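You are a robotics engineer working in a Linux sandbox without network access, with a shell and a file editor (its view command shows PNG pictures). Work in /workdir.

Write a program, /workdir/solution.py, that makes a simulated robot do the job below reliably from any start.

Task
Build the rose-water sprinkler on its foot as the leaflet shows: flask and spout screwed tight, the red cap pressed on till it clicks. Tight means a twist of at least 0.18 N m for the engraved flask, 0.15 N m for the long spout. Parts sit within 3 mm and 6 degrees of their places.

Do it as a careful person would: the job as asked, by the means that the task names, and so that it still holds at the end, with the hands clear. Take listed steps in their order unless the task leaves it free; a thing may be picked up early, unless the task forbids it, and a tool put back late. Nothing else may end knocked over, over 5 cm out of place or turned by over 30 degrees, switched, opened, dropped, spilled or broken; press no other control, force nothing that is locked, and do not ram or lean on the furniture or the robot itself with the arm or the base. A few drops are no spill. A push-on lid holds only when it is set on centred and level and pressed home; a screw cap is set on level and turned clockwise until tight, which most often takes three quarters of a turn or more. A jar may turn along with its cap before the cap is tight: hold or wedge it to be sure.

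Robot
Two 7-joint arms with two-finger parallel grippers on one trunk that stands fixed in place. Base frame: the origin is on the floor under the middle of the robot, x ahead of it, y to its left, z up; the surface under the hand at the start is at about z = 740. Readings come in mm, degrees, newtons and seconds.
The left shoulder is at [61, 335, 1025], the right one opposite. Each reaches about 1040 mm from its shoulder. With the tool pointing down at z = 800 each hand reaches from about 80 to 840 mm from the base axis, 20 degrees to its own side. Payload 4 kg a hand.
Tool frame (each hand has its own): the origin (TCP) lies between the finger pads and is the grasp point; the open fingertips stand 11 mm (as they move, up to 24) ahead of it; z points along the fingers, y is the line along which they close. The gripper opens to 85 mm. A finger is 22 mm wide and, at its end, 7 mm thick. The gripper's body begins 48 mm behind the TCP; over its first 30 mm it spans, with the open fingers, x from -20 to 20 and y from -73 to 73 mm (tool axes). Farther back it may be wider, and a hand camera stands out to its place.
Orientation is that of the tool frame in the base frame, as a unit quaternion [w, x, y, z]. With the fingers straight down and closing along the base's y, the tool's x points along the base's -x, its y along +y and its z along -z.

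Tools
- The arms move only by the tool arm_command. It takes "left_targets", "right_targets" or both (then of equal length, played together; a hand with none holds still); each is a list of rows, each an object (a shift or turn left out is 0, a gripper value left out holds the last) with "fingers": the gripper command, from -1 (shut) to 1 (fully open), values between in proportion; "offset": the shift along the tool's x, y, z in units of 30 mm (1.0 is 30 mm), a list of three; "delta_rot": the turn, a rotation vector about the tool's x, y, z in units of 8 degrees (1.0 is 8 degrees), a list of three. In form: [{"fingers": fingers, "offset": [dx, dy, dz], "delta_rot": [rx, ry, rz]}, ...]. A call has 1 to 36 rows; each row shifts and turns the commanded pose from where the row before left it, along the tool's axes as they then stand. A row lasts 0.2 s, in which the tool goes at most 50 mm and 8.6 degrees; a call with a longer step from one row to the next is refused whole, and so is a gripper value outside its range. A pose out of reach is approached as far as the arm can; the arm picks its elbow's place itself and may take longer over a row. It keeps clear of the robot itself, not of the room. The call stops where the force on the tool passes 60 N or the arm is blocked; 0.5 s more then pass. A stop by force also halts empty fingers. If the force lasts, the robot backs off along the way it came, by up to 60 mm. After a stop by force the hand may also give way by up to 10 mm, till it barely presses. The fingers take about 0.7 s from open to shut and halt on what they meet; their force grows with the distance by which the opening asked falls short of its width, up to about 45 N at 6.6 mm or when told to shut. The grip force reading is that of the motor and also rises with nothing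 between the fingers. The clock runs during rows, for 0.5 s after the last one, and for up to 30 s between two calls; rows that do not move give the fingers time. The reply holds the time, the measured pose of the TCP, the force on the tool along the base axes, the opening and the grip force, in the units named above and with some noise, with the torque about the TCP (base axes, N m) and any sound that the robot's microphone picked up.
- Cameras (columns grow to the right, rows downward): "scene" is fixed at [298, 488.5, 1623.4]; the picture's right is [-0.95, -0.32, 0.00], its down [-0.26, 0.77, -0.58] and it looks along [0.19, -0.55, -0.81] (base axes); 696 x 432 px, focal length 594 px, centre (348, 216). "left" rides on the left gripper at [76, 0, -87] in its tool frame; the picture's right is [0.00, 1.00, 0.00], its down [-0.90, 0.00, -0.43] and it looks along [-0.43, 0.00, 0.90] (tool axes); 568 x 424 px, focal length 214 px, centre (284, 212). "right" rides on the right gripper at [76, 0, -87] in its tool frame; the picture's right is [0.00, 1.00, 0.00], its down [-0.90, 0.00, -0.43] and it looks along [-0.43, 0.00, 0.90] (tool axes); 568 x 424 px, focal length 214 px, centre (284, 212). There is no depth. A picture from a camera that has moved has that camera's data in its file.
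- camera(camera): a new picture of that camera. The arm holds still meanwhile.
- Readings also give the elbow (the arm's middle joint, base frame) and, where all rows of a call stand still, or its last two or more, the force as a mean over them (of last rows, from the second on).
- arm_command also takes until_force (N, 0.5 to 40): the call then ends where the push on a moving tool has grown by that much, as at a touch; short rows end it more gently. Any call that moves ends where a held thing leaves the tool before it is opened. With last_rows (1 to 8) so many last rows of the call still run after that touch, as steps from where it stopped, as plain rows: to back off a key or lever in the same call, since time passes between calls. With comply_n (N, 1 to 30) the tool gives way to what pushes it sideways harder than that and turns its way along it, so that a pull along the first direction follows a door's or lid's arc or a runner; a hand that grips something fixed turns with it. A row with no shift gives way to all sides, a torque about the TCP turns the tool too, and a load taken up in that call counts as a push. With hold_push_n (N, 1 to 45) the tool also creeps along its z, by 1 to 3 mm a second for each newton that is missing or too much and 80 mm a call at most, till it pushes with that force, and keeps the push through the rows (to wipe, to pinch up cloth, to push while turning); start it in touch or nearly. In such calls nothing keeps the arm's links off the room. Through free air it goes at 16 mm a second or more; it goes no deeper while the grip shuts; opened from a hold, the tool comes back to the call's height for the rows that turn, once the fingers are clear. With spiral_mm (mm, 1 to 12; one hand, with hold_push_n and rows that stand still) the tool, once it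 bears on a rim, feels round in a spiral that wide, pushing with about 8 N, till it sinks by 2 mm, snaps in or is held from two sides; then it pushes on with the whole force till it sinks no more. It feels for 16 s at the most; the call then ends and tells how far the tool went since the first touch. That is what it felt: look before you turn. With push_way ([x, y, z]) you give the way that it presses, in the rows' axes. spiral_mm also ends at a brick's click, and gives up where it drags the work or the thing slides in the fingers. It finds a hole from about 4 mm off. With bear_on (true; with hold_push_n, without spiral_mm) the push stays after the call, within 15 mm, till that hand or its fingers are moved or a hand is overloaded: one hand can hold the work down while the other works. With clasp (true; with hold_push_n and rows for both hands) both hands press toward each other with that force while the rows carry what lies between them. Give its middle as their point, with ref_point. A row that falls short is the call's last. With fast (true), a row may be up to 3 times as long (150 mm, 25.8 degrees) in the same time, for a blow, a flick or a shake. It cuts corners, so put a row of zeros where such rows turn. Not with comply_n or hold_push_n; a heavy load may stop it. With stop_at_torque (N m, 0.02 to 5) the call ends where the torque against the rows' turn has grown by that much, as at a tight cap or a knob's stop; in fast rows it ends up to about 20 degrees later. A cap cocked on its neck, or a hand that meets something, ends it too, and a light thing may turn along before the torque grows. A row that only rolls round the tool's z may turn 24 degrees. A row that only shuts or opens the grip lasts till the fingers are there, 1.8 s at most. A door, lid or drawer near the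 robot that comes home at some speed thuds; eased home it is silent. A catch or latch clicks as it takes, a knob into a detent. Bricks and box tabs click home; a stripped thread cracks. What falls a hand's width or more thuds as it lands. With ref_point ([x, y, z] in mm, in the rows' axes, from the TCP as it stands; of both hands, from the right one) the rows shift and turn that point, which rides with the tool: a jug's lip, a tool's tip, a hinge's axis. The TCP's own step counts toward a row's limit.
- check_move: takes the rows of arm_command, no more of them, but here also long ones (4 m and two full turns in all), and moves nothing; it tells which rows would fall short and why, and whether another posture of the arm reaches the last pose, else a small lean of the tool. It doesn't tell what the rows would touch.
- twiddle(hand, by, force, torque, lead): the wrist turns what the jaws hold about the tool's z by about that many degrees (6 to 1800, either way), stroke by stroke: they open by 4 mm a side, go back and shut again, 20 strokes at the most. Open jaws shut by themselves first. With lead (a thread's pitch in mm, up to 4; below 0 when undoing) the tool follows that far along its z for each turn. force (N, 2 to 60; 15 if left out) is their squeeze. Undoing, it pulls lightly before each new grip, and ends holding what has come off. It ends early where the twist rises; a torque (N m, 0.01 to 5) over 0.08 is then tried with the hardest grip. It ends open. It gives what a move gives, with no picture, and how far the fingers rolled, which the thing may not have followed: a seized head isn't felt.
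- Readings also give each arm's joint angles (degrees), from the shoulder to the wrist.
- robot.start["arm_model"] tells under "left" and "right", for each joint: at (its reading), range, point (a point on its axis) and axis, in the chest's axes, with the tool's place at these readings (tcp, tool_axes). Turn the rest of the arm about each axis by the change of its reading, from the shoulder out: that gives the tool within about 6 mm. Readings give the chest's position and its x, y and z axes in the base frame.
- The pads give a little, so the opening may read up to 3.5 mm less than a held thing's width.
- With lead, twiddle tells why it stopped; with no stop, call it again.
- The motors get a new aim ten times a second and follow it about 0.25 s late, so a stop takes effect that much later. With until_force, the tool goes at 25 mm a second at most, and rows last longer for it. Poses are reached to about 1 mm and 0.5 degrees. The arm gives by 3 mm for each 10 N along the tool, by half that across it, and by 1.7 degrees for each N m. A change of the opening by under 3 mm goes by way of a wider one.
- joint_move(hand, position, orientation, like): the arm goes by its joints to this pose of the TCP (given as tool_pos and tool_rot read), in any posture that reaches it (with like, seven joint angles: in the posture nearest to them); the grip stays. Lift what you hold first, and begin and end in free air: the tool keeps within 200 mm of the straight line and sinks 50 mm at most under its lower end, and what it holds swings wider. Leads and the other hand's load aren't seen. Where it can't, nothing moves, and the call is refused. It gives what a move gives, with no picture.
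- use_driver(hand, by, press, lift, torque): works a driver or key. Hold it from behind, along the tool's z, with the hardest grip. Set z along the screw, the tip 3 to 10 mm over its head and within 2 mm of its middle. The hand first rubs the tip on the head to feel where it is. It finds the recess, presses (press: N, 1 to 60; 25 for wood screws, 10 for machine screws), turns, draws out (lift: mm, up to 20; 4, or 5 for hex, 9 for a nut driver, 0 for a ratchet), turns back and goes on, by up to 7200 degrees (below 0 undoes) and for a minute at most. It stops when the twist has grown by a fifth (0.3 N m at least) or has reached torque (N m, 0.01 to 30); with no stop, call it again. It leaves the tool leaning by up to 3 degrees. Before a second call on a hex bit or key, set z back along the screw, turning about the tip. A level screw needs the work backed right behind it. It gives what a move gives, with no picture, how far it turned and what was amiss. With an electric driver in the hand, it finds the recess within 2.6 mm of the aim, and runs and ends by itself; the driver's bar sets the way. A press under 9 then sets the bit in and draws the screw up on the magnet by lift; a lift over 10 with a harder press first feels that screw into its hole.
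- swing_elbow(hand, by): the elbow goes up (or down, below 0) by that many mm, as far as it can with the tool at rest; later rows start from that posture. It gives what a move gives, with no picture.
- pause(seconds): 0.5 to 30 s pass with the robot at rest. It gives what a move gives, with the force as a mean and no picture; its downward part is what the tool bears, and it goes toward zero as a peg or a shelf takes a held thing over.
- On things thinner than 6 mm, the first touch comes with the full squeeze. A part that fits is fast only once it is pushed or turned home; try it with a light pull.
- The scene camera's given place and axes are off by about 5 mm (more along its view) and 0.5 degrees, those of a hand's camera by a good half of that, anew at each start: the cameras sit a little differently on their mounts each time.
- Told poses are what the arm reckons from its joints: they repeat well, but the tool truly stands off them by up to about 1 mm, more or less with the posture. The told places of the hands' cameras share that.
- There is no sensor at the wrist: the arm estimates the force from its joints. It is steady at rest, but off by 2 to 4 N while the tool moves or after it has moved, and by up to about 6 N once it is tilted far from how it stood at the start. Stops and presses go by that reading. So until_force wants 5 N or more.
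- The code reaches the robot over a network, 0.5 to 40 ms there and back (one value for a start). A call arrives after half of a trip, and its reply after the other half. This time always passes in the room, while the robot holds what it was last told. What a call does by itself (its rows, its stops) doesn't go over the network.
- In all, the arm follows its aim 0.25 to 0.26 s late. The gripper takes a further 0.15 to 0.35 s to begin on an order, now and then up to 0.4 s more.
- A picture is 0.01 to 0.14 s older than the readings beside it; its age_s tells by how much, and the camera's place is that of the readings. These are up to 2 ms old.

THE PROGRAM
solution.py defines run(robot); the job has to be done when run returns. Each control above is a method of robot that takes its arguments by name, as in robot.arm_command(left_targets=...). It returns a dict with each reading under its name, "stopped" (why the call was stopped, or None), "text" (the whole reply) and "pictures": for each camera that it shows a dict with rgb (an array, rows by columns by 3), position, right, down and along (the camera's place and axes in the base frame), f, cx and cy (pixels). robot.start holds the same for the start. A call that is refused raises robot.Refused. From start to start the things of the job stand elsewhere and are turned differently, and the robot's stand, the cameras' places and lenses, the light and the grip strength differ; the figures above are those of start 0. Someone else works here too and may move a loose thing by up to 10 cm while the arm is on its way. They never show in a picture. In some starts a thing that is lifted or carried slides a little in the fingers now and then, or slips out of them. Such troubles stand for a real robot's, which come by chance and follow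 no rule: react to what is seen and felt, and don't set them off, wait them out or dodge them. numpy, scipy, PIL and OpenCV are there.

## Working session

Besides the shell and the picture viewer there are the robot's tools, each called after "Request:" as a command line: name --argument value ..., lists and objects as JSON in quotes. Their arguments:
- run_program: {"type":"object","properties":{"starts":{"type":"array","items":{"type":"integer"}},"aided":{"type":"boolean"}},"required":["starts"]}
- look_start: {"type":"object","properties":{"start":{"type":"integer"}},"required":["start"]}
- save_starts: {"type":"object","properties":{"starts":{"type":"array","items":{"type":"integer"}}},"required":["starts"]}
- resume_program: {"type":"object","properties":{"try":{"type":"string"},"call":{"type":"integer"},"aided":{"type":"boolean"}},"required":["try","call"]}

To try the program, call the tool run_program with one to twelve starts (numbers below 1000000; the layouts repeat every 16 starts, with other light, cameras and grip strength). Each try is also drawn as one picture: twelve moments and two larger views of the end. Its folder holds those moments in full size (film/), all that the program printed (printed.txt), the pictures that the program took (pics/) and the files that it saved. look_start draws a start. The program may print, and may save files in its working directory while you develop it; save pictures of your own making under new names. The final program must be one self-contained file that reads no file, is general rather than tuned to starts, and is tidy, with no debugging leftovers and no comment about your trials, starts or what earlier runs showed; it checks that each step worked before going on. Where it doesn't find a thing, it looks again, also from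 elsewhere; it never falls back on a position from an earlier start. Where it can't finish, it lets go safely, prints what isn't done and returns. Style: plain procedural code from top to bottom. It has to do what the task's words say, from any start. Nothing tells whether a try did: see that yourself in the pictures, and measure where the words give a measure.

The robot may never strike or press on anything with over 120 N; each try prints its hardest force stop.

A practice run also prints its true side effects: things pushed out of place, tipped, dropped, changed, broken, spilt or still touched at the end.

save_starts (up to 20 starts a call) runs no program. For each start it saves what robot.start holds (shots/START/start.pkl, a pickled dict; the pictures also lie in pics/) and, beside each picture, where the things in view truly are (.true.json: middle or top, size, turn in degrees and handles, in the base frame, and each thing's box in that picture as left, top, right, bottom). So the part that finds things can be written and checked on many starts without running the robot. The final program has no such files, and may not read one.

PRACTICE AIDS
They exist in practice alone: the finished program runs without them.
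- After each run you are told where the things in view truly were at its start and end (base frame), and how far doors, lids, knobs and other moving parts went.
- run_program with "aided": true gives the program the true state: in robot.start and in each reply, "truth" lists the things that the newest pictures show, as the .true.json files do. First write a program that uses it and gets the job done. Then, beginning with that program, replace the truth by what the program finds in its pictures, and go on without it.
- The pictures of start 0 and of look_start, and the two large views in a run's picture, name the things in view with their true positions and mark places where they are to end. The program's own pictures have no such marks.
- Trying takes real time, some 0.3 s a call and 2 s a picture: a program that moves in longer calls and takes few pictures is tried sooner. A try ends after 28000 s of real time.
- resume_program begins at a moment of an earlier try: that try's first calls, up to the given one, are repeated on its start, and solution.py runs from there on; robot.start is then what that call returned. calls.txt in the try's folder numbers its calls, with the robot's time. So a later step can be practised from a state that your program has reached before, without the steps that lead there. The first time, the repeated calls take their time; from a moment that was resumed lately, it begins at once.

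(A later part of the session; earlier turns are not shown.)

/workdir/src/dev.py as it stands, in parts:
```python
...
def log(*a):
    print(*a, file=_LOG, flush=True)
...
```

Request:
run_program --starts '[48,49,51,52,53,54,55,59,60,61,62,63]' --aided true

```text
start 48: the program ran to its end; ended at 533 s after 174 calls; force stops 0; side effects: none; picture: runs/016_start48/film.png
truly, at the start (base frame, mm): fluted cup middle [458.0, -109.0, 758.0], turned -166.0 degrees; blue ring middle [350.0, 29.0, 746.0], turned -165.0 degrees; engraved flask middle [455.0, 191.0, 792.0], turned -103.0 degrees; long spout middle [565.0, -170.0, 806.0], turned -90.0 degrees; red cap middle [419.0, 45.0, 764.0], turned -128.0 degrees; sprinkler foot middle [515.0, -20.0, 779.0], turned -90.0 degrees; tumbler middle [575.0, -382.0, 769.0], turned -90.0 degrees; red work board middle [515.0, -20.0, 751.0], turned -90.0 degrees; tumbler middle [656.0, -382.0, 769.0], turned -90.0 degrees; tumbler middle [575.0, -463.0, 769.0], turned -90.0 degrees; tumbler middle [656.0, -463.0, 769.0], turned -90.0 degrees; unfinished tray middle [725.0, 475.0, 761.0], turned -150.0 degrees; sprinkler leaflet middle [845.0, -78.0, 873.0], turned -89.0 degrees; tumbler middle [575.0, -544.0, 769.0], turned -90.0 degrees
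truly, at the end (base frame, mm): blue ring middle [515.0, -19.0, 864.0], turned -154.0 degrees; engraved flask middle [515.0, -20.0, 838.0], turned -141.0 degrees; long spout middle [515.0, -20.0, 924.0], turned -91.0 degrees; red cap middle [515.0, -20.0, 982.0], turned -115.0 degrees; tumbler middle [575.0, -463.0, 769.0], turned -90.0 degrees; brown carton left bottom flap middle [388.0, -690.0, 748.0], turned to 0.0 degrees (shut 90.0, open 0.0); tumbler middle [575.0, -382.0, 769.0], turned -90.0 degrees; brown carton left wall middle [465.0, -690.0, 748.0], turned to 2.0 degrees (shut 90.0, open 0.0); brown carton front bottom flap middle [384.0, -720.0, 742.0], turned to 0.0 degrees (shut 90.0, open 0.0); brown carton middle [465.0, -720.0, 742.0], turned -90.0 degrees; brown carton left top flap middle [543.0, -690.0, 748.0], turned to 0.0 degrees (shut 90.0, open 0.0); tumbler middle [656.0, -463.0, 769.0], turned -90.0 degrees; tumbler middle [656.0, -544.0, 769.0], turned -90.0 degrees; tumbler middle [656.0, -382.0, 769.0], turned -90.0 degrees; brown carton front top flap middle [547.0, -720.0, 742.0], turned to 0.0 degrees (shut 90.0, open 0.0)
truly, parts that move: brown carton left bottom flap turns from 90 (shut) to 0 (open) degrees: 0 at the start, 0 to 0 on the way, 0 at the end; brown carton left wall turns from 90 (shut) to 0 (open) degrees: 2 at the start, 2 to 2 on the way, 2 at the end; brown carton front bottom flap turns from 90 (shut) to 0 (open) degrees: 0 at the start, 0 to 0 on the way, 0 at the end; brown carton left top flap turns from 90 (shut) to 0 (open) degrees: 0 at the start, 0 to 0 on the way, 0 at the end; brown carton front top flap turns from 90 (shut) to 0 (open) degrees: 0 at the start, 0 to 0 on the way, 0 at the end
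The sprinkler is built.

start 49: the program ran to its end; ended at 1120 s after 317 calls; force stops 0; side effects: none; picture: runs/016_start49/film.png
truly, at the start (base frame, mm): fluted cup middle [315.0, 208.0, 758.0], turned 38.0 degrees; blue ring middle [417.0, -13.0, 758.0], turned -152.0 degrees; engraved flask middle [533.0, 40.0, 792.0], turned 180.0 degrees; long spout middle [465.0, -70.0, 806.0], turned -90.0 degrees; red cap middle [341.0, -164.0, 764.0], turned -14.0 degrees; tumbler middle [475.0, -282.0, 769.0], turned -90.0 degrees; tumbler middle [556.0, -282.0, 769.0], turned -90.0 degrees; tumbler middle [475.0, -363.0, 769.0], turned -90.0 degrees; tumbler middle [556.0, -363.0, 769.0], turned -90.0 degrees; sprinkler foot middle [415.0, 80.0, 779.0], turned -90.0 degrees; red work board middle [415.0, 80.0, 751.0], turned -90.0 degrees; tumbler middle [475.0, -444.0, 769.0], turned -90.0 degrees; tumbler middle [556.0, -444.0, 769.0], turned -90.0 degrees; sprinkler leaflet middle [748.0, 54.0, 873.0], turned -108.0 degrees; unfinished tray middle [625.0, 575.0, 761.0], turned -150.0 degrees; shipping label middle [593.0, -570.0, 815.0], turned -90.0 degrees
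truly, at the end (base frame, mm): fluted cup middle [416.0, 80.0, 792.0], turned 38.0 degrees; blue ring middle [417.0, -13.0, 758.0], turned -152.0 degrees; engraved flask middle [533.0, 40.0, 792.0], turned 180.0 degrees; long spout middle [465.0, -70.0, 806.0], turned -90.0 degrees; red cap middle [341.0, -164.0, 764.0], turned -14.0 degrees; tumbler middle [475.0, -444.0, 769.0], turned -90.0 degrees; brown carton left wall middle [365.0, -590.0, 748.0], turned to 2.0 degrees (shut 90.0, open 0.0); brown carton left bottom flap middle [288.0, -590.0, 748.0], turned to 0.0 degrees (shut 90.0, open 0.0); tumbler middle [475.0, -363.0, 769.0], turned -90.0 degrees; brown carton left top flap middle [442.0, -590.0, 748.0], turned to 0.0 degrees (shut 90.0, open 0.0); brown carton middle [365.0, -620.0, 742.0], turned -90.0 degrees; brown carton front bottom flap middle [284.0, -620.0, 742.0], turned to 0.0 degrees (shut 90.0, open 0.0); brown carton front top flap middle [446.0, -620.0, 742.0], turned to 0.0 degrees (shut 90.0, open 0.0); tumbler middle [556.0, -444.0, 769.0], turned -90.0 degrees; shipping label middle [593.0, -570.0, 815.0], turned -90.0 degrees; tumbler middle [475.0, -282.0, 769.0], turned -90.0 degrees
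truly, parts that move: brown carton left wall turns from 90 (shut) to 0 (open) degrees: 2 at the start, 2 to 2 on the way, 2 at the end; brown carton left bottom flap turns from 90 (shut) to 0 (open) degrees: 0 at the start, 0 to 0 on the way, 0 at the end; brown carton left top flap turns from 90 (shut) to 0 (open) degrees: 0 at the start, 0 to 0 on the way, 0 at the end; brown carton front top flap turns from 90 (shut) to 0 (open) degrees: 0 at the start, 0 to 0 on the way, 0 at the end; brown carton front bottom flap turns from 90 (shut) to 0 (open) degrees: 0 at the start, 0 to 0 on the way, 0 at the end
Not fitted: fluted cup, engraved flask, blue ring, long spout, red cap

start 51: the program ran to its end; ended at 520 s after 166 calls; force stops 0; side effects: none; picture: runs/016_start51/film.png
truly, at the start (base frame, mm): fluted cup middle [545.0, -4.0, 758.0], turned -127.0 degrees; blue ring middle [511.0, 104.0, 758.0], turned 13.0 degrees; engraved flask middle [368.0, 157.0, 792.0], turned -173.0 degrees; long spout middle [515.0, -120.0, 806.0], turned -90.0 degrees; red cap middle [382.0, -212.0, 764.0], turned 91.0 degrees; sprinkler foot middle [465.0, 30.0, 779.0], turned -90.0 degrees; red work board middle [465.0, 30.0, 751.0], turned -90.0 degrees; tumbler middle [525.0, -332.0, 769.0], turned -90.0 degrees; sprinkler leaflet middle [772.0, -35.0, 873.0], turned -102.0 degrees; tumbler middle [606.0, -332.0, 769.0], turned -90.0 degrees; tumbler middle [525.0, -413.0, 769.0], turned -90.0 degrees; tumbler middle [606.0, -413.0, 769.0], turned -90.0 degrees
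truly, at the end (base frame, mm): fluted cup middle [464.0, 31.0, 792.0], turned -114.0 degrees; blue ring middle [464.0, 30.0, 864.0], turned 10.0 degrees; engraved flask middle [465.0, 30.0, 838.0], turned 161.0 degrees; long spout middle [465.0, 30.0, 924.0], turned -95.0 degrees; red cap middle [465.0, 30.0, 982.0], turned 91.0 degrees; brown carton left bottom flap middle [338.0, -640.0, 748.0], turned to 0.0 degrees (shut 90.0, open 0.0); tumbler middle [525.0, -494.0, 769.0], turned -90.0 degrees; tumbler middle [525.0, -413.0, 769.0], turned -90.0 degrees; brown carton left wall middle [415.0, -640.0, 748.0], turned to 2.0 degrees (shut 90.0, open 0.0); brown carton front bottom flap middle [334.0, -670.0, 742.0], turned to 0.0 degrees (shut 90.0, open 0.0); tumbler middle [525.0, -332.0, 769.0], turned -90.0 degrees; brown carton middle [415.0, -670.0, 742.0], turned -90.0 degrees; brown carton left top flap middle [493.0, -640.0, 748.0], turned to 0.0 degrees (shut 90.0, open 0.0); tumbler middle [606.0, -494.0, 769.0], turned -90.0 degrees; tumbler middle [606.0, -413.0, 769.0], turned -90.0 degrees; brown carton front top flap middle [497.0, -670.0, 742.0], turned to 0.0 degrees (shut 90.0, open 0.0)
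truly, parts that move: brown carton left bottom flap turns from 90 (shut) to 0 (open) degrees: 0 at the start, 0 to 0 on the way, 0 at the end; brown carton left wall turns from 90 (shut) to 0 (open) degrees: 2 at the start, 2 to 2 on the way, 2 at the end; brown carton front bottom flap turns from 90 (shut) to 0 (open) degrees: 0 at the start, 0 to 0 on the way, 0 at the end; brown carton left top flap turns from 90 (shut) to 0 (open) degrees: 0 at the start, 0 to 0 on the way, 0 at the end; brown carton front top flap turns from 90 (shut) to 0 (open) degrees: 0 at the start, 0 to 0 on the way, 0 at the end; brown carton back bottom flap turns from 90 (shut) to 0 (open) degrees: 0 at the start, 0 to 0 on the way, 0 at the end
The sprinkler is built.

start 52: the program ran to its end; ended at 600 s after 211 calls; force stops 0; side effects: none; picture: runs/016_start52/film.png
truly, at the start (base frame, mm): fluted cup middle [360.0, -142.0, 758.0], turned 58.0 degrees; blue ring middle [511.0, -31.0, 758.0], turned -93.0 degrees; engraved flask middle [498.0, 75.0, 792.0], turned 36.0 degrees; long spout middle [465.0, -220.0, 806.0], turned -90.0 degrees; red cap middle [593.0, -88.0, 752.0], turned 92.0 degrees; tumbler middle [475.0, -432.0, 769.0], turned -90.0 degrees; tumbler middle [556.0, -432.0, 769.0], turned -90.0 degrees; sprinkler foot middle [415.0, -70.0, 779.0], turned -90.0 degrees; red work board middle [415.0, -70.0, 751.0], turned -90.0 degrees; sprinkler leaflet middle [748.0, -98.0, 873.0], turned -70.0 degrees; tumbler middle [475.0, -513.0, 769.0], turned -90.0 degrees; tumbler middle [556.0, -513.0, 769.0], turned -90.0 degrees; tumbler middle [475.0, -594.0, 769.0], turned -90.0 degrees; tumbler middle [556.0, -594.0, 769.0],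 turned -90.0 degrees
truly, at the end (base frame, mm): fluted cup middle [416.0, -70.0, 792.0], turned 51.0 degrees; blue ring middle [416.0, -70.0, 864.0], turned -96.0 degrees; engraved flask middle [415.0, -70.0, 838.0], turned -2.0 degrees; long spout middle [415.0, -70.0, 924.0], turned -96.0 degrees; red cap middle [415.0, -70.0, 982.0], turned 30.0 degrees; tumbler middle [475.0, -432.0, 769.0], turned -90.0 degrees; tumbler middle [475.0, -513.0, 769.0], turned -90.0 degrees; tumbler middle [475.0, -594.0, 769.0], turned -90.0 degrees; tumbler middle [556.0, -432.0, 769.0], turned -90.0 degrees; tumbler middle [556.0, -513.0, 769.0], turned -90.0 degrees; tumbler middle [556.0, -594.0, 769.0], turned -90.0 degrees; brown carton left wall middle [365.0, -740.0, 748.0], turned to 2.0 degrees (shut 90.0, open 0.0); brown carton left bottom flap middle [288.0, -740.0, 748.0], turned to 0.0 degrees (shut 90.0, open 0.0); brown carton left top flap middle [443.0, -740.0, 748.0], turned to 0.0 degrees (shut 90.0, open 0.0); unfinished tray middle [625.0, 425.0, 761.0], turned -150.0 degrees; brown carton middle [365.0, -770.0, 742.0], turned -90.0 degrees
truly, parts that move: brown carton left wall turns from 90 (shut) to 0 (open) degrees: 2 at the start, 2 to 2 on the way, 2 at the end; brown carton left bottom flap turns from 90 (shut) to 0 (open) degrees: 0 at the start, 0 to 0 on the way, 0 at the end; brown carton left top flap turns from 90 (shut) to 0 (open) degrees: 0 at the start, 0 to 0 on the way, 0 at the end; brown carton front bottom flap turns from 90 (shut) to 0 (open) degrees: 0 at the start, 0 to 0 on the way, 0 at the end
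The sprinkler is built.

start 53: the program ran to its end; ended at 625 s after 209 calls; force stops 0; side effects: none; picture: runs/016_start53/film.png
truly, at the start (base frame, mm): fluted cup middle [382.0, 253.0, 758.0], turned -53.0 degrees; blue ring middle [538.0, -26.0, 758.0], turned 108.0 degrees; engraved flask middle [675.0, 74.0, 766.0], turned -87.0 degrees; long spout middle [515.0, -70.0, 806.0], turned -90.0 degrees; red cap middle [525.0, -175.0, 764.0], turned -83.0 degrees; tumbler middle [525.0, -282.0, 769.0], turned -90.0 degrees; sprinkler foot middle [465.0, 80.0, 779.0], turned -90.0 degrees; red work board middle [465.0, 80.0, 751.0], turned -90.0 degrees; tumbler middle [606.0, -282.0, 769.0], turned -90.0 degrees; tumbler middle [525.0, -363.0, 769.0], turned -90.0 degrees; tumbler middle [606.0, -363.0, 769.0], turned -90.0 degrees
truly, at the end (base frame, mm): fluted cup middle [464.0, 80.0, 792.0], turned -54.0 degrees; blue ring middle [465.0, 80.0, 864.0], turned 120.0 degrees; engraved flask middle [465.0, 80.0, 838.0], turned 115.0 degrees; long spout middle [465.0, 80.0, 924.0], turned -93.0 degrees; red cap middle [465.0, 80.0, 982.0], turned -69.0 degrees; brown carton left bottom flap middle [338.0, -590.0, 748.0], turned to 0.0 degrees (shut 90.0, open 0.0); brown carton left wall middle [415.0, -590.0, 748.0], turned to 2.0 degrees (shut 90.0, open 0.0); brown carton front bottom flap middle [334.0, -620.0, 742.0], turned to 0.0 degrees (shut 90.0, open 0.0); tumbler middle [525.0, -444.0, 769.0], turned -90.0 degrees; brown carton middle [415.0, -620.0, 742.0], turned -90.0 degrees; tumbler middle [525.0, -363.0, 769.0], turned -90.0 degrees; brown carton left top flap middle [492.0, -590.0, 748.0], turned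 to 0.0 degrees (shut 90.0, open 0.0); brown carton front top flap middle [496.0, -620.0, 742.0], turned to 0.0 degrees (shut 90.0, open 0.0); tumbler middle [525.0, -282.0, 769.0], turned -90.0 degrees; tumbler middle [606.0, -444.0, 769.0], turned -90.0 degrees; shipping label middle [643.0, -570.0, 815.0], turned -90.0 degrees
truly, parts that move: brown carton left bottom flap turns from 90 (shut) to 0 (open) degrees: 0 at the start, 0 to 0 on the way, 0 at the end; brown carton left wall turns from 90 (shut) to 0 (open) degrees: 2 at the start, 2 to 2 on the way, 2 at the end; brown carton front bottom flap turns from 90 (shut) to 0 (open) degrees: 0 at the start, 0 to 0 on the way, 0 at the end; brown carton left top flap turns from 90 (shut) to 0 (open) degrees: 0 at the start, 0 to 0 on the way, 0 at the end; brown carton front top flap turns from 90 (shut) to 0 (open) degrees: 0 at the start, 0 to 0 on the way, 0 at the end
The sprinkler is built.

start 54: the program ran to its end; ended at 572 s after 184 calls; force stops 0; side effects: none; picture: runs/016_start54/film.png
truly, at the start (base frame, mm): fluted cup middle [454.0, 81.0, 758.0], turned -135.0 degrees; blue ring middle [619.0, -162.0, 758.0], turned -51.0 degrees; engraved flask middle [711.0, -14.0, 781.0], turned 68.0 degrees; long spout middle [615.0, -220.0, 806.0], turned -90.0 degrees; red cap middle [467.0, -65.0, 764.0], turned 16.0 degrees; tumbler middle [625.0, -432.0, 769.0], turned -90.0 degrees; tumbler middle [625.0, -513.0, 769.0], turned -90.0 degrees; tumbler middle [706.0, -432.0, 769.0], turned -90.0 degrees; tumbler middle [706.0, -513.0, 769.0], turned -90.0 degrees; tumbler middle [625.0, -594.0, 769.0], turned -90.0 degrees; sprinkler foot middle [565.0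, -70.0, 779.0], turned -90.0 degrees; red work board middle [565.0, -70.0, 751.0], turned -90.0 degrees; tumbler middle [706.0, -594.0, 769.0], turned -90.0 degrees; brown carton left wall middle [515.0, -740.0, 748.0], turned to 2.0 degrees (shut 90.0, open 0.0); shipping label middle [743.0, -720.0, 815.0], turned -90.0 degrees; brown carton left top flap middle [593.0, -740.0, 748.0], turned to 0.0 degrees (shut 90.0, open 0.0)
truly, at the end (base frame, mm): fluted cup middle [565.0, -69.0, 792.0], turned -137.0 degrees; blue ring middle [566.0, -69.0, 864.0], turned -39.0 degrees; engraved flask middle [565.0, -70.0, 838.0], turned 42.0 degrees; long spout middle [565.0, -70.0, 924.0], turned -94.0 degrees; red cap middle [565.0, -70.0, 982.0], turned 1.0 degrees; tumbler middle [625.0, -432.0, 769.0], turned -90.0 degrees; tumbler middle [625.0, -513.0, 769.0], turned -90.0 degrees; brown carton left bottom flap middle [438.0, -740.0, 748.0], turned to 0.0 degrees (shut 90.0, open 0.0); tumbler middle [625.0, -594.0, 769.0], turned -90.0 degrees; brown carton front bottom flap middle [434.0, -770.0, 742.0], turned to 0.0 degrees (shut 90.0, open 0.0); brown carton left wall middle [515.0, -740.0, 748.0], turned to 2.0 degrees (shut 90.0, open 0.0); brown carton middle [515.0, -770.0, 742.0], turned -90.0 degrees
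truly, parts that move: brown carton left wall turns from 90 (shut) to 0 (open) degrees: 2 at the start, 2 to 2 on the way, 2 at the end; brown carton left top flap turns from 90 (shut) to 0 (open) degrees: 0 at the start, 0 to 0 on the way, 0 at the end; brown carton left bottom flap turns from 90 (shut) to 0 (open) degrees: 0 at the start, 0 to 0 on the way, 0 at the end; brown carton front bottom flap turns from 90 (shut) to 0 (open) degrees: 0 at the start, 0 to 0 on the way, 0 at the end
The sprinkler is built.

start 55: the program ran to its end; ended at 991 s after 307 calls; force stops 0; side effects: sprinkler flask on the floor; picture: runs/016_start55/film.png
truly, at the start (base frame, mm): fluted cup middle [553.0, 143.0, 758.0], turned 89.0 degrees; blue ring middle [668.0, -29.0, 746.0], turned -143.0 degrees; engraved flask middle [696.0, -213.0, 767.0], turned 91.0 degrees; long spout middle [565.0, -220.0, 806.0], turned -90.0 degrees; red cap middle [425.0, -62.0, 764.0], turned -91.0 degrees; sprinkler foot middle [515.0, -70.0, 779.0], turned -90.0 degrees; red work board middle [515.0, -70.0, 751.0], turned -90.0 degrees; tumbler middle [575.0, -432.0, 769.0], turned -90.0 degrees; tumbler middle [656.0, -432.0, 769.0], turned -90.0 degrees; tumbler middle [575.0, -513.0, 769.0], turned -90.0 degrees; sprinkler leaflet middle [863.0, -39.0, 873.0], turned -102.0 degrees; tumbler middle [656.0, -513.0, 769.0], turned -90.0 degrees; tumbler middle [575.0, -594.0, 769.0], turned -90.0 degrees; unfinished tray middle [725.0, 425.0, 761.0], turned -150.0 degrees
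truly, at the end (base frame, mm): fluted cup middle [515.0, -70.0, 792.0], turned 74.0 degrees; blue ring middle [668.0, -29.0, 746.0], turned -143.0 degrees; engraved flask middle [22.0, -497.0, 25.0], turned -35.0 degrees; long spout middle [566.0, -219.0, 806.0], turned -91.0 degrees; red cap middle [425.0, -62.0, 764.0], turned -91.0 degrees; tumbler middle [575.0, -432.0, 769.0], turned -90.0 degrees; tumbler middle [575.0, -513.0, 769.0], turned -90.0 degrees; tumbler middle [575.0, -594.0, 769.0], turned -90.0 degrees; brown carton left bottom flap middle [388.0, -740.0, 748.0], turned to 0.0 degrees (shut 90.0, open 0.0); brown carton left wall middle [465.0, -740.0, 748.0], turned to 2.0 degrees (shut 90.0, open 0.0); brown carton front bottom flap middle [384.0, -770.0, 742.0], turned to 0.0 degrees (shut 90.0, open 0.0); tumbler middle [656.0, -432.0, 769.0], turned -90.0 degrees; tumbler middle [656.0, -513.0, 769.0], turned -90.0 degrees; brown carton middle [465.0, -770.0, 742.0], turned -90.0 degrees; tumbler middle [656.0, -594.0, 769.0], turned -90.0 degrees; brown carton left top flap middle [543.0, -740.0, 748.0], turned to 0.0 degrees (shut 90.0, open 0.0)
truly, parts that move: brown carton left bottom flap turns from 90 (shut) to 0 (open) degrees: 0 at the start, 0 to 0 on the way, 0 at the end; brown carton left wall turns from 90 (shut) to 0 (open) degrees: 2 at the start, 2 to 2 on the way, 2 at the end; brown carton front bottom flap turns from 90 (shut) to 0 (open) degrees: 0 at the start, 0 to 0 on the way, 0 at the end; brown carton left top flap turns from 90 (shut) to 0 (open) degrees: 0 at the start, 0 to 0 on the way, 0 at the end; brown carton front top flap turns from 90 (shut) to 0 (open) degrees: 0 at the start, 0 to 0 on the way,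 0 at the end
Not fitted: engraved flask, blue ring, long spout, red cap

start 59: the program ran to its end; ended at 1530 s after 550 calls; force stops 0; side effects: none; picture: runs/016_start59/film.png
truly, at the start (base frame, mm): fluted cup middle [535.0, -158.0, 758.0], turned 164.0 degrees; blue ring middle [375.0, -178.0, 758.0], turned -80.0 degrees; engraved flask middle [379.0, 146.0, 792.0], turned 1.0 degrees; long spout middle [515.0, -220.0, 806.0], turned -90.0 degrees; red cap middle [363.0, -391.0, 753.0], turned -58.0 degrees; sprinkler foot middle [465.0, -70.0, 779.0], turned -90.0 degrees; red work board middle [465.0, -70.0, 751.0], turned -90.0 degrees; tumbler middle [525.0, -432.0, 769.0], turned -90.0 degrees; tumbler middle [606.0, -432.0, 769.0], turned -90.0 degrees; tumbler middle [525.0, -513.0, 769.0], turned -90.0 degrees; tumbler middle [606.0, -513.0, 769.0], turned -90.0 degrees; tumbler middle [525.0, -594.0, 769.0], turned -90.0 degrees
truly, at the end (base frame, mm): blue ring middle [465.0, -71.0, 864.0], turned -94.0 degrees; engraved flask middle [465.0, -70.0, 838.0], turned -20.0 degrees; long spout middle [465.0, -70.0, 924.0], turned -97.0 degrees; red cap middle [281.0, -440.0, 752.0], turned 176.0 degrees; tumbler middle [525.0, -432.0, 769.0], turned -90.0 degrees; tumbler middle [525.0, -513.0, 769.0], turned -90.0 degrees; tumbler middle [525.0, -594.0, 769.0], turned -90.0 degrees; tumbler middle [606.0, -432.0, 769.0], turned -90.0 degrees; tumbler middle [606.0, -513.0, 769.0], turned -90.0 degrees; brown carton left bottom flap middle [338.0, -740.0, 748.0], turned to 0.0 degrees (shut 90.0, open 0.0); brown carton left wall middle [415.0, -740.0, 748.0], turned to 2.0 degrees (shut 90.0, open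 0.0); tumbler middle [606.0, -594.0, 769.0], turned -90.0 degrees; brown carton front bottom flap middle [334.0, -770.0, 742.0], turned to 0.0 degrees (shut 90.0, open 0.0); brown carton left top flap middle [493.0, -740.0, 748.0], turned to 0.0 degrees (shut 90.0, open 0.0); brown carton middle [415.0, -770.0, 742.0], turned -90.0 degrees; unfinished tray middle [675.0, 425.0, 761.0], turned -150.0 degrees
truly, parts that move: brown carton left bottom flap turns from 90 (shut) to 0 (open) degrees: 0 at the start, 0 to 0 on the way, 0 at the end; brown carton left wall turns from 90 (shut) to 0 (open) degrees: 2 at the start, 2 to 2 on the way, 2 at the end; brown carton front bottom flap turns from 90 (shut) to 0 (open) degrees: 0 at the start, 0 to 0 on the way, 0 at the end; brown carton left top flap turns from 90 (shut) to 0 (open) degrees: 0 at the start, 0 to 0 on the way, 0 at the end; brown carton front top flap turns from 90 (shut) to 0 (open) degrees: 0 at the start, 0 to 0 on the way, 0 at the end
Not fitted: red cap

start 60: the program ran to its end; ended at 577 s after 183 calls; force stops 0; side effects: none; picture: runs/016_start60/film.png
truly, at the start (base frame, mm): fluted cup middle [702.0, 75.0, 750.0], turned -175.0 degrees; blue ring middle [467.0, -275.0, 758.0], turned 151.0 degrees; engraved flask middle [670.0, -1.0, 792.0], turned -180.0 degrees; long spout middle [615.0, -220.0, 806.0], turned -90.0 degrees; red cap middle [554.0, -182.0, 764.0], turned -81.0 degrees; sprinkler foot middle [565.0, -70.0, 779.0], turned -90.0 degrees; red work board middle [565.0, -70.0, 751.0], turned -90.0 degrees; tumbler middle [625.0, -432.0, 769.0], turned -90.0 degrees; tumbler middle [625.0, -513.0, 769.0], turned -90.0 degrees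; tumbler middle [706.0, -432.0, 769.0], turned -90.0 degrees
truly, at the end (base frame, mm): fluted cup middle [564.0, -70.0, 792.0], turned -143.0 degrees; blue ring middle [564.0, -69.0, 864.0], turned 148.0 degrees; engraved flask middle [565.0, -70.0, 838.0], turned 162.0 degrees; long spout middle [565.0, -70.0, 924.0], turned -88.0 degrees; red cap middle [565.0, -70.0, 982.0], turned -81.0 degrees; tumbler middle [625.0, -432.0, 769.0], turned -90.0 degrees; tumbler middle [625.0, -513.0, 769.0], turned -90.0 degrees; brown carton left bottom flap middle [438.0, -740.0, 748.0], turned to 0.0 degrees (shut 90.0, open 0.0); brown carton front bottom flap middle [434.0, -770.0, 742.0], turned to 0.0 degrees (shut 90.0, open 0.0); brown carton left wall middle [515.0, -740.0, 748.0], turned to 2.0 degrees (shut 90.0, open 0.0); brown carton middle [515.0, -770.0, 742.0], turned -90.0 degrees
truly, parts that move: brown carton left bottom flap turns from 90 (shut) to 0 (open) degrees: 0 at the start, 0 to 0 on the way, 0 at the end; brown carton front bottom flap turns from 90 (shut) to 0 (open) degrees: 0 at the start, 0 to 0 on the way, 0 at the end; brown carton left wall turns from 90 (shut) to 0 (open) degrees: 2 at the start, 2 to 2 on the way, 2 at the end
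The sprinkler is built.

start 61: the program ran to its end; ended at 579 s after 181 calls; force stops 0; side effects: none; picture: runs/016_start61/film.png
truly, at the start (base frame, mm): fluted cup middle [366.0, -102.0, 758.0], turned 54.0 degrees; blue ring middle [549.0, -111.0, 758.0], turned -149.0 degrees; engraved flask middle [545.0, 63.0, 792.0], turned -109.0 degrees; long spout middle [515.0, -220.0, 806.0], turned -90.0 degrees; red cap middle [348.0, 15.0, 764.0], turned 73.0 degrees; tumbler middle [525.0, -432.0, 769.0], turned -90.0 degrees; tumbler middle [606.0, -432.0, 769.0], turned -90.0 degrees; tumbler middle [525.0, -513.0, 769.0], turned -90.0 degrees; tumbler middle [606.0, -513.0, 769.0], turned -90.0 degrees; tumbler middle [525.0, -594.0, 769.0], turned -90.0 degrees; tumbler middle [606.0, -594.0, 769.0], turned -90.0 degrees; sprinkler foot middle [465.0, -70.0, 779.0], turned -90.0 degrees; sprinkler leaflet middle [786.0, -187.0, 873.0], turned -80.0 degrees; red work board middle [465.0, -70.0, 751.0], turned -90.0 degrees; shipping label middle [643.0, -720.0, 815.0], turned -90.0 degrees; label feeder middle [676.0, -720.0, 777.0], turned -90.0 degrees
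truly, at the end (base frame, mm): blue ring middle [464.0, -70.0, 864.0], turned -138.0 degrees; engraved flask middle [465.0, -70.0, 838.0], turned -151.0 degrees; long spout middle [465.0, -70.0, 924.0], turned -99.0 degrees; red cap middle [465.0, -70.0, 982.0], turned 88.0 degrees; tumbler middle [525.0, -432.0, 769.0], turned -90.0 degrees; tumbler middle [525.0, -513.0, 769.0], turned -90.0 degrees; tumbler middle [525.0, -594.0, 769.0], turned -90.0 degrees; tumbler middle [606.0, -432.0, 769.0], turned -90.0 degrees; tumbler middle [606.0, -513.0, 769.0], turned -90.0 degrees; brown carton left bottom flap middle [338.0, -740.0, 748.0], turned to 0.0 degrees (shut 90.0, open 0.0); brown carton left wall middle [415.0, -740.0, 748.0], turned to 2.0 degrees (shut 90.0, open 0.0); tumbler middle [606.0, -594.0, 769.0], turned -90.0 degrees; brown carton front bottom flap middle [334.0, -770.0, 742.0], turned to 0.0 degrees (shut 90.0, open 0.0); brown carton left top flap middle [493.0, -740.0, 748.0], turned to 0.0 degrees (shut 90.0, open 0.0); brown carton middle [415.0, -770.0, 742.0], turned -90.0 degrees; unfinished tray middle [675.0, 425.0, 761.0], turned -150.0 degrees
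truly, parts that move: brown carton left bottom flap turns from 90 (shut) to 0 (open) degrees: 0 at the start, 0 to 0 on the way, 0 at the end; brown carton left wall turns from 90 (shut) to 0 (open) degrees: 2 at the start, 2 to 2 on the way, 2 at the end; brown carton front bottom flap turns from 90 (shut) to 0 (open) degrees: 0 at the start, 0 to 0 on the way, 0 at the end; brown carton left top flap turns from 90 (shut) to 0 (open) degrees: 0 at the start, 0 to 0 on the way, 0 at the end
The sprinkler is built.

start 62: the program ran to its end; ended at 525 s after 164 calls; force stops 0; side effects: none; picture: runs/016_start62/film.png
truly, at the start (base frame, mm): fluted cup middle [624.0, 31.0, 746.0], turned -108.0 degrees; blue ring middle [505.0, -204.0, 758.0], turned -129.0 degrees; engraved flask middle [351.0, 54.0, 792.0], turned 107.0 degrees; long spout middle [515.0, -120.0, 806.0], turned -90.0 degrees; red cap middle [603.0, -33.0, 752.0], turned 52.0 degrees; tumbler middle [525.0, -332.0, 769.0], turned -90.0 degrees; tumbler middle [606.0, -332.0, 769.0], turned -90.0 degrees; tumbler middle [525.0, -413.0, 769.0], turned -90.0 degrees; sprinkler foot middle [465.0, 30.0, 779.0], turned -90.0 degrees; red work board middle [465.0, 30.0, 751.0], turned -90.0 degrees; tumbler middle [606.0, -413.0, 769.0], turned -90.0 degrees; tumbler middle [525.0, -494.0, 769.0], turned -90.0 degrees; tumbler middle [606.0, -494.0, 769.0], turned -90.0 degrees; sprinkler leaflet middle [793.0, -3.0, 873.0], turned -90.0 degrees
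truly, at the end (base frame, mm): engraved flask middle [465.0, 30.0, 838.0], turned 96.0 degrees; long spout middle [465.0, 30.0, 924.0], turned -91.0 degrees; red cap middle [465.0, 30.0, 982.0], turned 53.0 degrees; brown carton left bottom flap middle [338.0, -640.0, 748.0], turned to 0.0 degrees (shut 90.0, open 0.0); tumbler middle [525.0, -494.0, 769.0], turned -90.0 degrees; tumbler middle [525.0, -413.0, 769.0], turned -90.0 degrees; brown carton left wall middle [415.0, -640.0, 748.0], turned to 2.0 degrees (shut 90.0, open 0.0); brown carton front bottom flap middle [334.0, -670.0, 742.0], turned to 0.0 degrees (shut 90.0, open 0.0); tumbler middle [525.0, -332.0, 769.0], turned -90.0 degrees; brown carton middle [415.0, -670.0, 742.0], turned -90.0 degrees; brown carton left top flap middle [493.0, -640.0, 748.0], turned to 0.0 degrees (shut 90.0, open 0.0); tumbler middle [606.0, -494.0, 769.0], turned -90.0 degrees; tumbler middle [606.0, -413.0, 769.0], turned -90.0 degrees; brown carton front top flap middle [497.0, -670.0, 742.0], turned to 0.0 degrees (shut 90.0, open 0.0); tumbler middle [606.0, -332.0, 769.0], turned -90.0 degrees; shipping label middle [643.0, -620.0, 815.0], turned -90.0 degrees
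truly, parts that move: brown carton left bottom flap turns from 90 (shut) to 0 (open) degrees: 0 at the start, 0 to 0 on the way, 0 at the end; brown carton left wall turns from 90 (shut) to 0 (open) degrees: 2 at the start, 2 to 2 on the way, 2 at the end; brown carton front bottom flap turns from 90 (shut) to 0 (open) degrees: 0 at the start, 0 to 0 on the way, 0 at the end; brown carton left top flap turns from 90 (shut) to 0 (open) degrees: 0 at the start, 0 to 0 on the way, 0 at the end; brown carton front top flap turns from 90 (shut) to 0 (open) degrees: 0 at the start, 0 to 0 on the way, 0 at the end
The sprinkler is built.

start 63: the program ran to its end; ended at 583 s after 193 calls; force stops 0; side effects: none; picture: runs/016_start63/film.png
truly, at the start (base frame, mm): fluted cup middle [646.0, 139.0, 758.0], turned -105.0 degrees; blue ring middle [663.0, -269.0, 746.0], turned 114.0 degrees; engraved flask middle [485.0, 114.0, 792.0], turned 70.0 degrees; long spout middle [615.0, -120.0, 806.0], turned -90.0 degrees; red cap middle [706.0, -97.0, 752.0], turned -179.0 degrees; sprinkler foot middle [565.0, 30.0, 779.0], turned -90.0 degrees; tumbler middle [625.0, -332.0, 769.0], turned -90.0 degrees; red work board middle [565.0, 30.0, 751.0], turned -90.0 degrees; tumbler middle [625.0, -413.0, 769.0], turned -90.0 degrees; tumbler middle [706.0, -332.0, 769.0], turned -90.0 degrees; tumbler middle [625.0, -494.0, 769.0], turned -90.0 degrees; tumbler middle [706.0, -413.0, 769.0], turned -90.0 degrees; tumbler middle [706.0, -494.0, 769.0], turned -90.0 degrees
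truly, at the end (base frame, mm): fluted cup middle [565.0, 31.0, 792.0], turned -119.0 degrees; blue ring middle [565.0, 29.0, 864.0], turned 158.0 degrees; engraved flask middle [565.0, 30.0, 838.0], turned 50.0 degrees; long spout middle [565.0, 30.0, 924.0], turned -85.0 degrees; red cap middle [565.0, 30.0, 982.0], turned -164.0 degrees; brown carton left bottom flap middle [438.0, -640.0, 748.0], turned to 0.0 degrees (shut 90.0, open 0.0); brown carton front bottom flap middle [434.0, -670.0, 742.0], turned to 0.0 degrees (shut 90.0, open 0.0); brown carton left wall middle [515.0, -640.0, 748.0], turned to 2.0 degrees (shut 90.0, open 0.0); brown carton middle [515.0, -670.0, 742.0], turned -90.0 degrees; tumbler middle [625.0, -494.0, 769.0], turned -90.0 degrees; tumbler middle [625.0, -413.0, 769.0], turned -90.0 degrees; tumbler middle [625.0, -332.0, 769.0], turned -90.0 degrees; brown carton left top flap middle [593.0, -640.0, 748.0], turned to 0.0 degrees (shut 90.0, open 0.0); brown carton front top flap middle [597.0, -670.0, 742.0], turned to 0.0 degrees (shut 90.0, open 0.0); brown carton back bottom flap middle [434.0, -810.0, 751.0], turned to 0.0 degrees (shut 90.0, open 0.0)
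truly, parts that move: brown carton left bottom flap turns from 90 (shut) to 0 (open) degrees: 0 at the start, 0 to 0 on the way, 0 at the end; brown carton front bottom flap turns from 90 (shut) to 0 (open) degrees: 0 at the start, 0 to 0 on the way, 0 at the end; brown carton left wall turns from 90 (shut) to 0 (open) degrees: 2 at the start, 2 to 2 on the way, 2 at the end; brown carton left top flap turns from 90 (shut) to 0 (open) degrees: 0 at the start, 0 to 0 on the way, 0 at the end; brown carton front top flap turns from 90 (shut) to 0 (open) degrees: 0 at the start, 0 to 0 on the way, 0 at the end; brown carton back bottom flap turns from 90 (shut) to 0 (open) degrees: 0 at the start, 0 to 0 on the way, 0 at the end
The sprinkler is built.
```

```bash
cd /workdir
cat > L.sh <<'EOF'
#!/bin/bash
grep -v -E "^pic|peak|fits|^travel|   stopped|^noted|   board" runs/$1/log.txt | cut -c1-${2:-200}
EOF
chmod +x L.sh; ./L.sh 016_start49 | sed -n '3,16p'; echo; ./L.sh 016_start55 230| sed -n '/===== engr/,$p' | head -20; echo; ./L.sh 016_start59 | sed -n '/===== red/,$p' | head -24
```

```text
===== fluted cup 91.6
close fluted cup 2 mid [316.6 208.3 758. ] tilt 0 az 180 merit 0.80 TRUE [315.0, 208.0, 758.0] tilt 0
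plan fluted cup left stage 0 grips 37 [6.4 7.8 7.9 8.1 8.5 9.  9.2 9.4]
gripped fluted cup 44.4 32.0 pitch 0 132.5
hold fluted cup shift 0.4 match 0.50 now [ 0.4 -0.  23.4] [  0.    0.  -57.3] true err [-0.1 -0.5  0.3] tilt 0 w 44.4
LOST fluted cup namespace(place=array([415.9,  80.9, 831.6]), axis=array([0., 0., 1.])) stopped (left hand): the held thing left the tool; the commanded pose is now the measured one stopped (left hand
on stack fluted cup miss 3.4 mid [416.5  84.  792. ] tilt 0 az -170 merit 0.10 TRUE [371.0, 151.0, 758.0] tilt 180
on stack fluted cup miss 1.1 mid [416.8  80.5 792. ] tilt 0 az -128 merit 0.10 TRUE [371.0, 151.0, 758.0] tilt 180
close fluted cup 2 mid [372.1 151.3 758. ] tilt 0 az 0 merit 0.45 TRUE [371.0, 151.0, 758.0] tilt 180
plan fluted cup left stage 0 grips 37 [3.6 5.1 5.3 5.6 6.3 6.9 6.8 7.1]
gripped fluted cup 44.0 31.4 pitch 0 202.8
hold fluted cup shift 2.0 match 0.45 now [ 2.  -0.  23.4] [  0.    0.  -57.3] true err [-1.5 -0.1 -0. ] tilt 180 w 44.0
hold fluted cup shift 6.4 match 0.38 now [ 2.  -0.  29.8] [  0.    0.  -57.3] true err [-1.6  0.1 -5.6] tilt 180 w 43.6
lowered fluted cup [0. 0.] above rest 15.2 [1.2, 0.5, -0.1] False True

===== engraved flask 147.2
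close engraved flask 2 mid [ 696.3 -212.6  766.5] tilt 97 az -1 merit 0.53 TRUE [696.0, -213.0, 767.0] tilt 97
plan engraved flask right stage 0 grips 95 [inf inf inf inf inf inf inf inf inf inf inf inf]
plan engraved flask right stage 1 grips 95 [7.8 7.7 8.1 8.4 9.2 9.3 9.2 9.4]
gripped engraved flask 57.0 38.5 pitch 1 178.4
hold engraved flask shift -0.4 match 0.52 now [-29.2  -0.    7.6] [57.  0.  6.] true err [ 0.   0.1 -0.1] tilt 97 w 57.0
LOST engraved flask namespace(place=array([ 440.9, -253.6,  833.2]), axis=array([ 0.2, -0.9, -0.4])) None 
close engraved flask 2 mid [ 524.4 -263.7  777.4] tilt 103 az -147 merit 0.47 TRUE [523.0, -265.0, 777.0] tilt 101
close engraved flask 2 mid [ 524.2 -264.6  776.9] tilt 101 az -147 merit 0.45 TRUE [523.0, -265.0, 777.0] tilt 101
plan engraved flask right stage 0 grips 183 [ inf  inf  inf  inf 15.9 15.   inf  inf  inf 16.1 16.9 14.6]
gripped engraved flask 57.4 38.4 pitch 47 228.0
hold engraved flask shift -0.4 match 0.66 now [23.2 -0.  27.4] [-46.4   0.  -33.7] true err [ 0.4  0.1 -0.2] tilt 101 w 57.4
refused it found no way there; nothing moved
put down engraved flask namespace(place=array([ 557.8, -242.3,  785.2]), axis=array([-0.8, -0.5, -0.2])) stopped in row 19 (right hand): the force on the tool changed by as much as was asked; the commanded pose now lies on the row
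close engraved flask 2 mid [ 524.7 -264.   777.2] tilt 101 az -148 merit 0.47 TRUE [524.0, -264.0, 777.0] tilt 101
plan engraved flask right stage 0 grips 175 [ inf  inf  inf 16.7  inf 15.8 15.7 16.5  inf 17.4  inf 18.5]
gripped engraved flask 57.4 38.5 pitch 41 277.0
hold engraved flask shift -3.2 match 0.33 now [-27.5   0.   27.2] [ 49.6   0.  -28.7] true err [ 0.9  0.5 -3.2] tilt 101 w 57.4
refused it found no way there; nothing moved
put down engraved flask namespace(place=array([ 560. , -242. ,  784.7]), axis=array([-0.8, -0.5, -0.2])) stopped in row 36 (right hand): the force on the tool changed by as much as was asked; the commanded pose now lies on the row

===== red cap 507.4
close red cap 2 mid [ 363.3 -391.6  751.9] tilt 87 az 33 merit 0.62 TRUE [363.0, -391.0, 753.0] tilt 90
plan red cap right stage 0 grips 130 [14.4  inf  inf  inf  inf  inf 15.4 16.8  inf  inf  inf  inf]
gripped red cap 24.8 25.2 pitch 33 530.2
hold red cap shift -1.6 match 0.71 now [-10.2  -0.   25.7] [ 46.4   0.  -33.7] true err [ 1.7 -0.5 -2. ] tilt 90 w 24.8
LOST red cap namespace(place=array([ 345.6, -345.1,  784.1]), axis=array([0.2, 0.8, 0.6])) stopped (right hand): the held thing left the tool; the commanded pose is now the measured one stopped (right
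close red cap 2 mid [ 352.9 -413.6  751.6] tilt 91 az -129 merit 0.43 TRUE [352.0, -413.0, 752.0] tilt 120
close red cap 2 mid [ 353.7 -412.   751.8] tilt 88 az 114 merit 0.44 TRUE [352.0, -413.0, 752.0] tilt 120
plan red cap right stage 0 grips 132 [inf inf inf inf inf inf inf inf inf inf inf inf]
gripped red cap 26.8 24.9 pitch 4 576.3
hold red cap shift -1.6 match 0.33 now [-17.5   0.   17.2] [57.  0. -6.] true err [ 1.3 -1.5 -0.4] tilt 120 w 26.8
LOST red cap namespace(place=array([ 335.2, -361.1,  792.5]), axis=array([-0.3,  0.8,  0.6])) stopped (right hand): the held thing left the tool; the commanded pose is now the measured one stopped (ri
close red cap 2 mid [ 309.7 -447.4  751.9] tilt 87 az 85 merit 0.83 TRUE [309.0, -446.0, 753.0] tilt 90
close red cap 2 mid [ 308.9 -446.7  752.2] tilt 87 az 85 merit 0.72 TRUE [309.0, -446.0, 753.0] tilt 90
plan red cap right stage 0 grips 134 [ inf  inf  inf  inf  inf 18.7  inf  inf  inf  inf 20.3  inf]
gripped red cap 24.8 25.0 pitch 51 614.0
hold red cap shift 0.4 match 0.52 now [ 6.7  0.  29.6] [-33.7   0.  -46.4] true err [ 0.2  1.  -1.1] tilt 90 w 24.8
refused it found no way there; nothing moved
put down red cap namespace(place=array([ 308.8, -458.6,  751.4]), axis=array([0.1, 1. , 0.1])) stopped in row 14 (right hand): the force on the tool changed by as much as was asked; the commanded pose
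close red cap 2 mid [ 305.4 -446.2  752. ] tilt 88 az 86 merit 0.69 TRUE [306.0, -446.0, 753.0] tilt 90
plan red cap right stage 0 grips 125 [ inf  inf  inf  inf  inf 17.7  inf  inf 17.3 17.6 20.7  inf]
gripped red cap 24.8 25.0 pitch 52 647.8
hold red cap shift 0.0 match 0.51 now [ 6.5  0.  29.2] [-33.7   0.  -46.4] true err [ 0.3  1.1 -1. ] tilt 90 w 24.8
refused it found no way there; nothing moved
```

```bash
cd /workdir && ./L.sh 016_start49 150 | sed -n '17,34p'; echo; ./L.sh 016_start55 150| sed -n '/===== engr/,$p' | sed -n '21,50p' | grep -v "^plan"; echo; ./L.sh 016_start59 130| sed -n '/===== red/,$p' | sed -n '25,200p' | grep -E "LOST|refused|put down|no way|missed" | cut -c1-100 | head -30
```

```text
hold fluted cup shift 0.4 match 0.36 now [ 2.  -0.  30.2] [  0.    0.  -57.3] true err [-1.6 -0.1 -5.6] tilt 179 w 43.6
lowered fluted cup [1.6 0. ] above rest -4.6 [-0.1, 0.9, 0.4] False False
on stack fluted cup miss 1.7 mid [417.6  79.9 792. ] tilt 0 az -119 merit 0.23 TRUE [416.0, 80.0, 792.0] tilt 180
on stack fluted cup miss 1.6 mid [417.   79.9 792. ] tilt 0 az -133 merit 0.28 TRUE [416.0, 80.0, 792.0] tilt 180
on stack fluted cup miss 1.8 mid [417.5  80.3 792. ] tilt 0 az -151 merit 0.24 TRUE [416.0, 80.0, 792.0] tilt 180
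on stack fluted cup miss 1.0 mid [416.5  81.6 792. ] tilt 0 az -120 merit 0.21 TRUE [416.0, 80.0, 792.0] tilt 180
on stack fluted cup miss 1.3 mid [416.5  79.4 792. ] tilt 0 az -129 merit 0.23 TRUE [416.0, 80.0, 792.0] tilt 180
on stack fluted cup miss 0.7 mid [416.2  81.  792. ] tilt 0 az -117 merit 0.24 TRUE [416.0, 80.0, 792.0] tilt 180
on stack fluted cup miss 1.2 mid [416.8  80.  792. ] tilt 0 az -139 merit 0.19 TRUE [416.0, 80.0, 792.0] tilt 180
on stack fluted cup miss 0.1 mid [415.8  80.8 792. ] tilt 0 az -124 merit 0.18 TRUE [416.0, 80.0, 792.0] tilt 180
on stack fluted cup miss 1.4 mid [417.1  80.5 792. ] tilt 0 az -131 merit 0.22 TRUE [416.0, 80.0, 792.0] tilt 180
on stack fluted cup miss 0.0 mid [415.8  80.8 792. ] tilt 0 az -126 merit 0.19 TRUE [416.0, 80.0, 792.0] tilt 180
on stack fluted cup miss 1.3 mid [416.8  80.2 792. ] tilt 0 az -140 merit 0.23 TRUE [416.0, 80.0, 792.0] tilt 180
on stack fluted cup miss 1.0 mid [416.5  81.4 792. ] tilt 0 az -124 merit 0.20 TRUE [416.0, 80.0, 792.0] tilt 180
on stack fluted cup miss 1.2 mid [416.9  79.9 792. ] tilt 0 az -136 merit 0.21 TRUE [416.0, 80.0, 792.0] tilt 180
on stack fluted cup miss 1.2 mid [416.6  81.6 792. ] tilt 0 az -115 merit 0.20 TRUE [416.0, 80.0, 792.0] tilt 180
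on stack fluted cup miss 1.7 mid [417.6  80.4 792. ] tilt 0 az -140 merit 0.25 TRUE [416.0, 80.0, 792.0] tilt 180
on stack fluted cup miss 0.9 mid [416.6  81.3 792. ] tilt 0 az -116 merit 0.21 TRUE [416.0, 80.0, 792.0] tilt 180

close engraved flask 2 mid [ 524.3 -264.4  777.7] tilt 101 az -148 merit 0.44 TRUE [523.0, -265.0, 777.0] tilt 101
gripped engraved flask 57.4 38.6 pitch 41 328.6
hold engraved flask shift -0.4 match 0.66 now [24.8 -0.  24.9] [-49.6   0.  -28.7] true err [-0.3 -0.   0.5] tilt 101 w 57.4
refused it found no way there; nothing moved
put down engraved flask namespace(place=array([ 558.8, -243.2,  786.1]), axis=array([-0.8, -0.5, -0.2])) stopped in row 8 (right hand): the force on t
close engraved flask 2 mid [ 523.8 -260.7  777.5] tilt 102 az -148 merit 0.50 TRUE [523.0, -261.0, 777.0] tilt 101
gripped engraved flask 57.4 38.9 pitch 42 373.8
hold engraved flask shift -3.2 match 0.36 now [-27.5  -0.   27.3] [ 49.6   0.  -28.7] true err [ 2.7  0.2 -3.1] tilt 101 w 57.4
LOST engraved flask namespace(place=array([ 495.4, -219.3,  791.1]), axis=array([0., 0., 1.])) None 
close engraved flask 2 mid [ 668.3 -455.9  780.5] tilt 0 az 0 merit 0.24 TRUE [22.0, -497.0, 25.0] tilt 101
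close engraved flask 2 None
on stack engraved flask miss 4.4 mid [512.1 -66.7 842.5] tilt 0 az -163 merit 0.00 TRUE [22.0, -497.0, 25.0] tilt 101
on stack engraved flask miss 2.4 mid [513.9 -68.  842.5] tilt 0 az -163 merit 0.00 TRUE [22.0, -497.0, 25.0] tilt 101
on stack engraved flask miss 2.8 mid [513.2 -70.2 842.5] tilt 0 az -165 merit 0.00 TRUE [22.0, -497.0, 25.0] tilt 101
on stack engraved flask miss 2.8 mid [512.8 -69.1 842.5] tilt 0 az -163 merit 0.00 TRUE [22.0, -497.0, 25.0] tilt 101
close engraved flask 2 None
on stack engraved flask miss 4.5 mid [517.7 -72.9 842.5] tilt 0 az -161 merit 0.00 TRUE [22.0, -497.0, 25.0] tilt 101
on stack engraved flask miss 2.7 mid [512.9 -70.2 842.5] tilt 0 az -163 merit 0.00 TRUE [22.0, -497.0, 25.0] tilt 101
close engraved flask 2 None
on stack engraved flask miss 2.0 mid [515.5 -67.4 842.5] tilt 0 az -164 merit 0.00 TRUE [22.0, -497.0, 25.0] tilt 101
on stack engraved flask miss 1.8 mid [514.2 -68.1 842.5] tilt 0 az -169 merit 0.00 TRUE [22.0, -497.0, 25.0] tilt 101
on stack engraved flask miss 2.0 mid [515.6 -67.5 842.5] tilt 0 az -165 merit 0.00 TRUE [22.0, -497.0, 25.0] tilt 101
on stack engraved flask miss 4.5 mid [520.2 -69.  842.5] tilt 0 az -164 merit 0.00 TRUE [22.0, -497.0, 25.0] tilt 101
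close engraved flask 2 None
on stack engraved flask miss 1.3 mid [515.6 -68.3 842.5] tilt 0 az -165 merit 0.00 TRUE [22.0, -497.0, 25.0] tilt 101
on stack engraved flask miss 2.5 mid [513.8 -67.5 842.5] tilt 0 az -167 merit 0.00 TRUE [22.0, -497.0, 25.0] tilt 101
on stack engraved flask miss 1.2 mid [515.5 -67.9 842.5] tilt 0 az -166 merit 0.00 TRUE [22.0, -497.0, 25.0] tilt 101
on stack engraved flask miss 2.1 mid [513.8 -68.4 842.5] tilt 0 az -164 merit 0.00 TRUE [22.0, -497.0, 25.0] tilt 101

put down red cap namespace(place=array([ 304.3, -461.9,  751.1]), axis=array([0.1, 1. , 0. ])) stopp
refused it found no way there; nothing moved
put down red cap namespace(place=array([ 299.8, -462.1,  750.8]), axis=array([0.1, 1. , 0.1])) stopp
refused it found no way there; nothing moved
put down red cap namespace(place=array([ 299.5, -461.5,  751.3]), axis=array([0.1, 1. , 0.1])) stopp
refused it found no way there; nothing moved
put down red cap namespace(place=array([ 295.9, -461.9,  752.2]), axis=array([0.1, 1. , 0.1])) stopp
refused it found no way there; nothing moved
put down red cap namespace(place=array([ 294.7, -464.7,  752.8]), axis=array([0.1, 1. , 0. ])) stopp
refused it found no way there; nothing moved
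put down red cap namespace(place=array([ 293.4, -466.1,  752.1]), axis=array([0. , 1. , 0.1])) stopp
refused it found no way there; nothing moved
put down red cap namespace(place=array([ 292.1, -465.4,  751.7]), axis=array([0., 1., 0.])) stopped 
refused it found no way there; nothing moved
put down red cap namespace(place=array([ 290.9, -462.3,  751.9]), axis=array([0., 1., 0.])) stopped 
refused it found no way there; nothing moved
put down red cap namespace(place=array([ 289.2, -460.2,  751.8]), axis=array([0.1, 1. , 0.1])) stopp
refused it found no way there; nothing moved
put down red cap namespace(place=array([ 288.2, -461.5,  751.8]), axis=array([0.1, 1. , 0. ])) stopp
refused it found no way there; nothing moved
put down red cap namespace(place=array([ 285.7, -458.4,  752.4]), axis=array([0.1, 1. , 0. ])) stopp
refused it found no way there; nothing moved
put down red cap namespace(place=array([ 284.4, -454.6,  752.3]), axis=array([0.1, 1. , 0. ])) stopp
refused it found no way there; nothing moved
put down red cap namespace(place=array([ 283.1, -451.6,  751.4]), axis=array([0.1, 1. , 0. ])) stopp
refused it found no way there; nothing moved
put down red cap namespace(place=array([ 281.9, -452. ,  751.9]), axis=array([0.1, 1. , 0.1])) stopp
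refused it found no way there; nothing moved
put down red cap namespace(place=array([ 281.1, -453.3,  751.2]), axis=array([0.1, 1. , 0.1])) stopp
refused it found no way there; nothing moved
```

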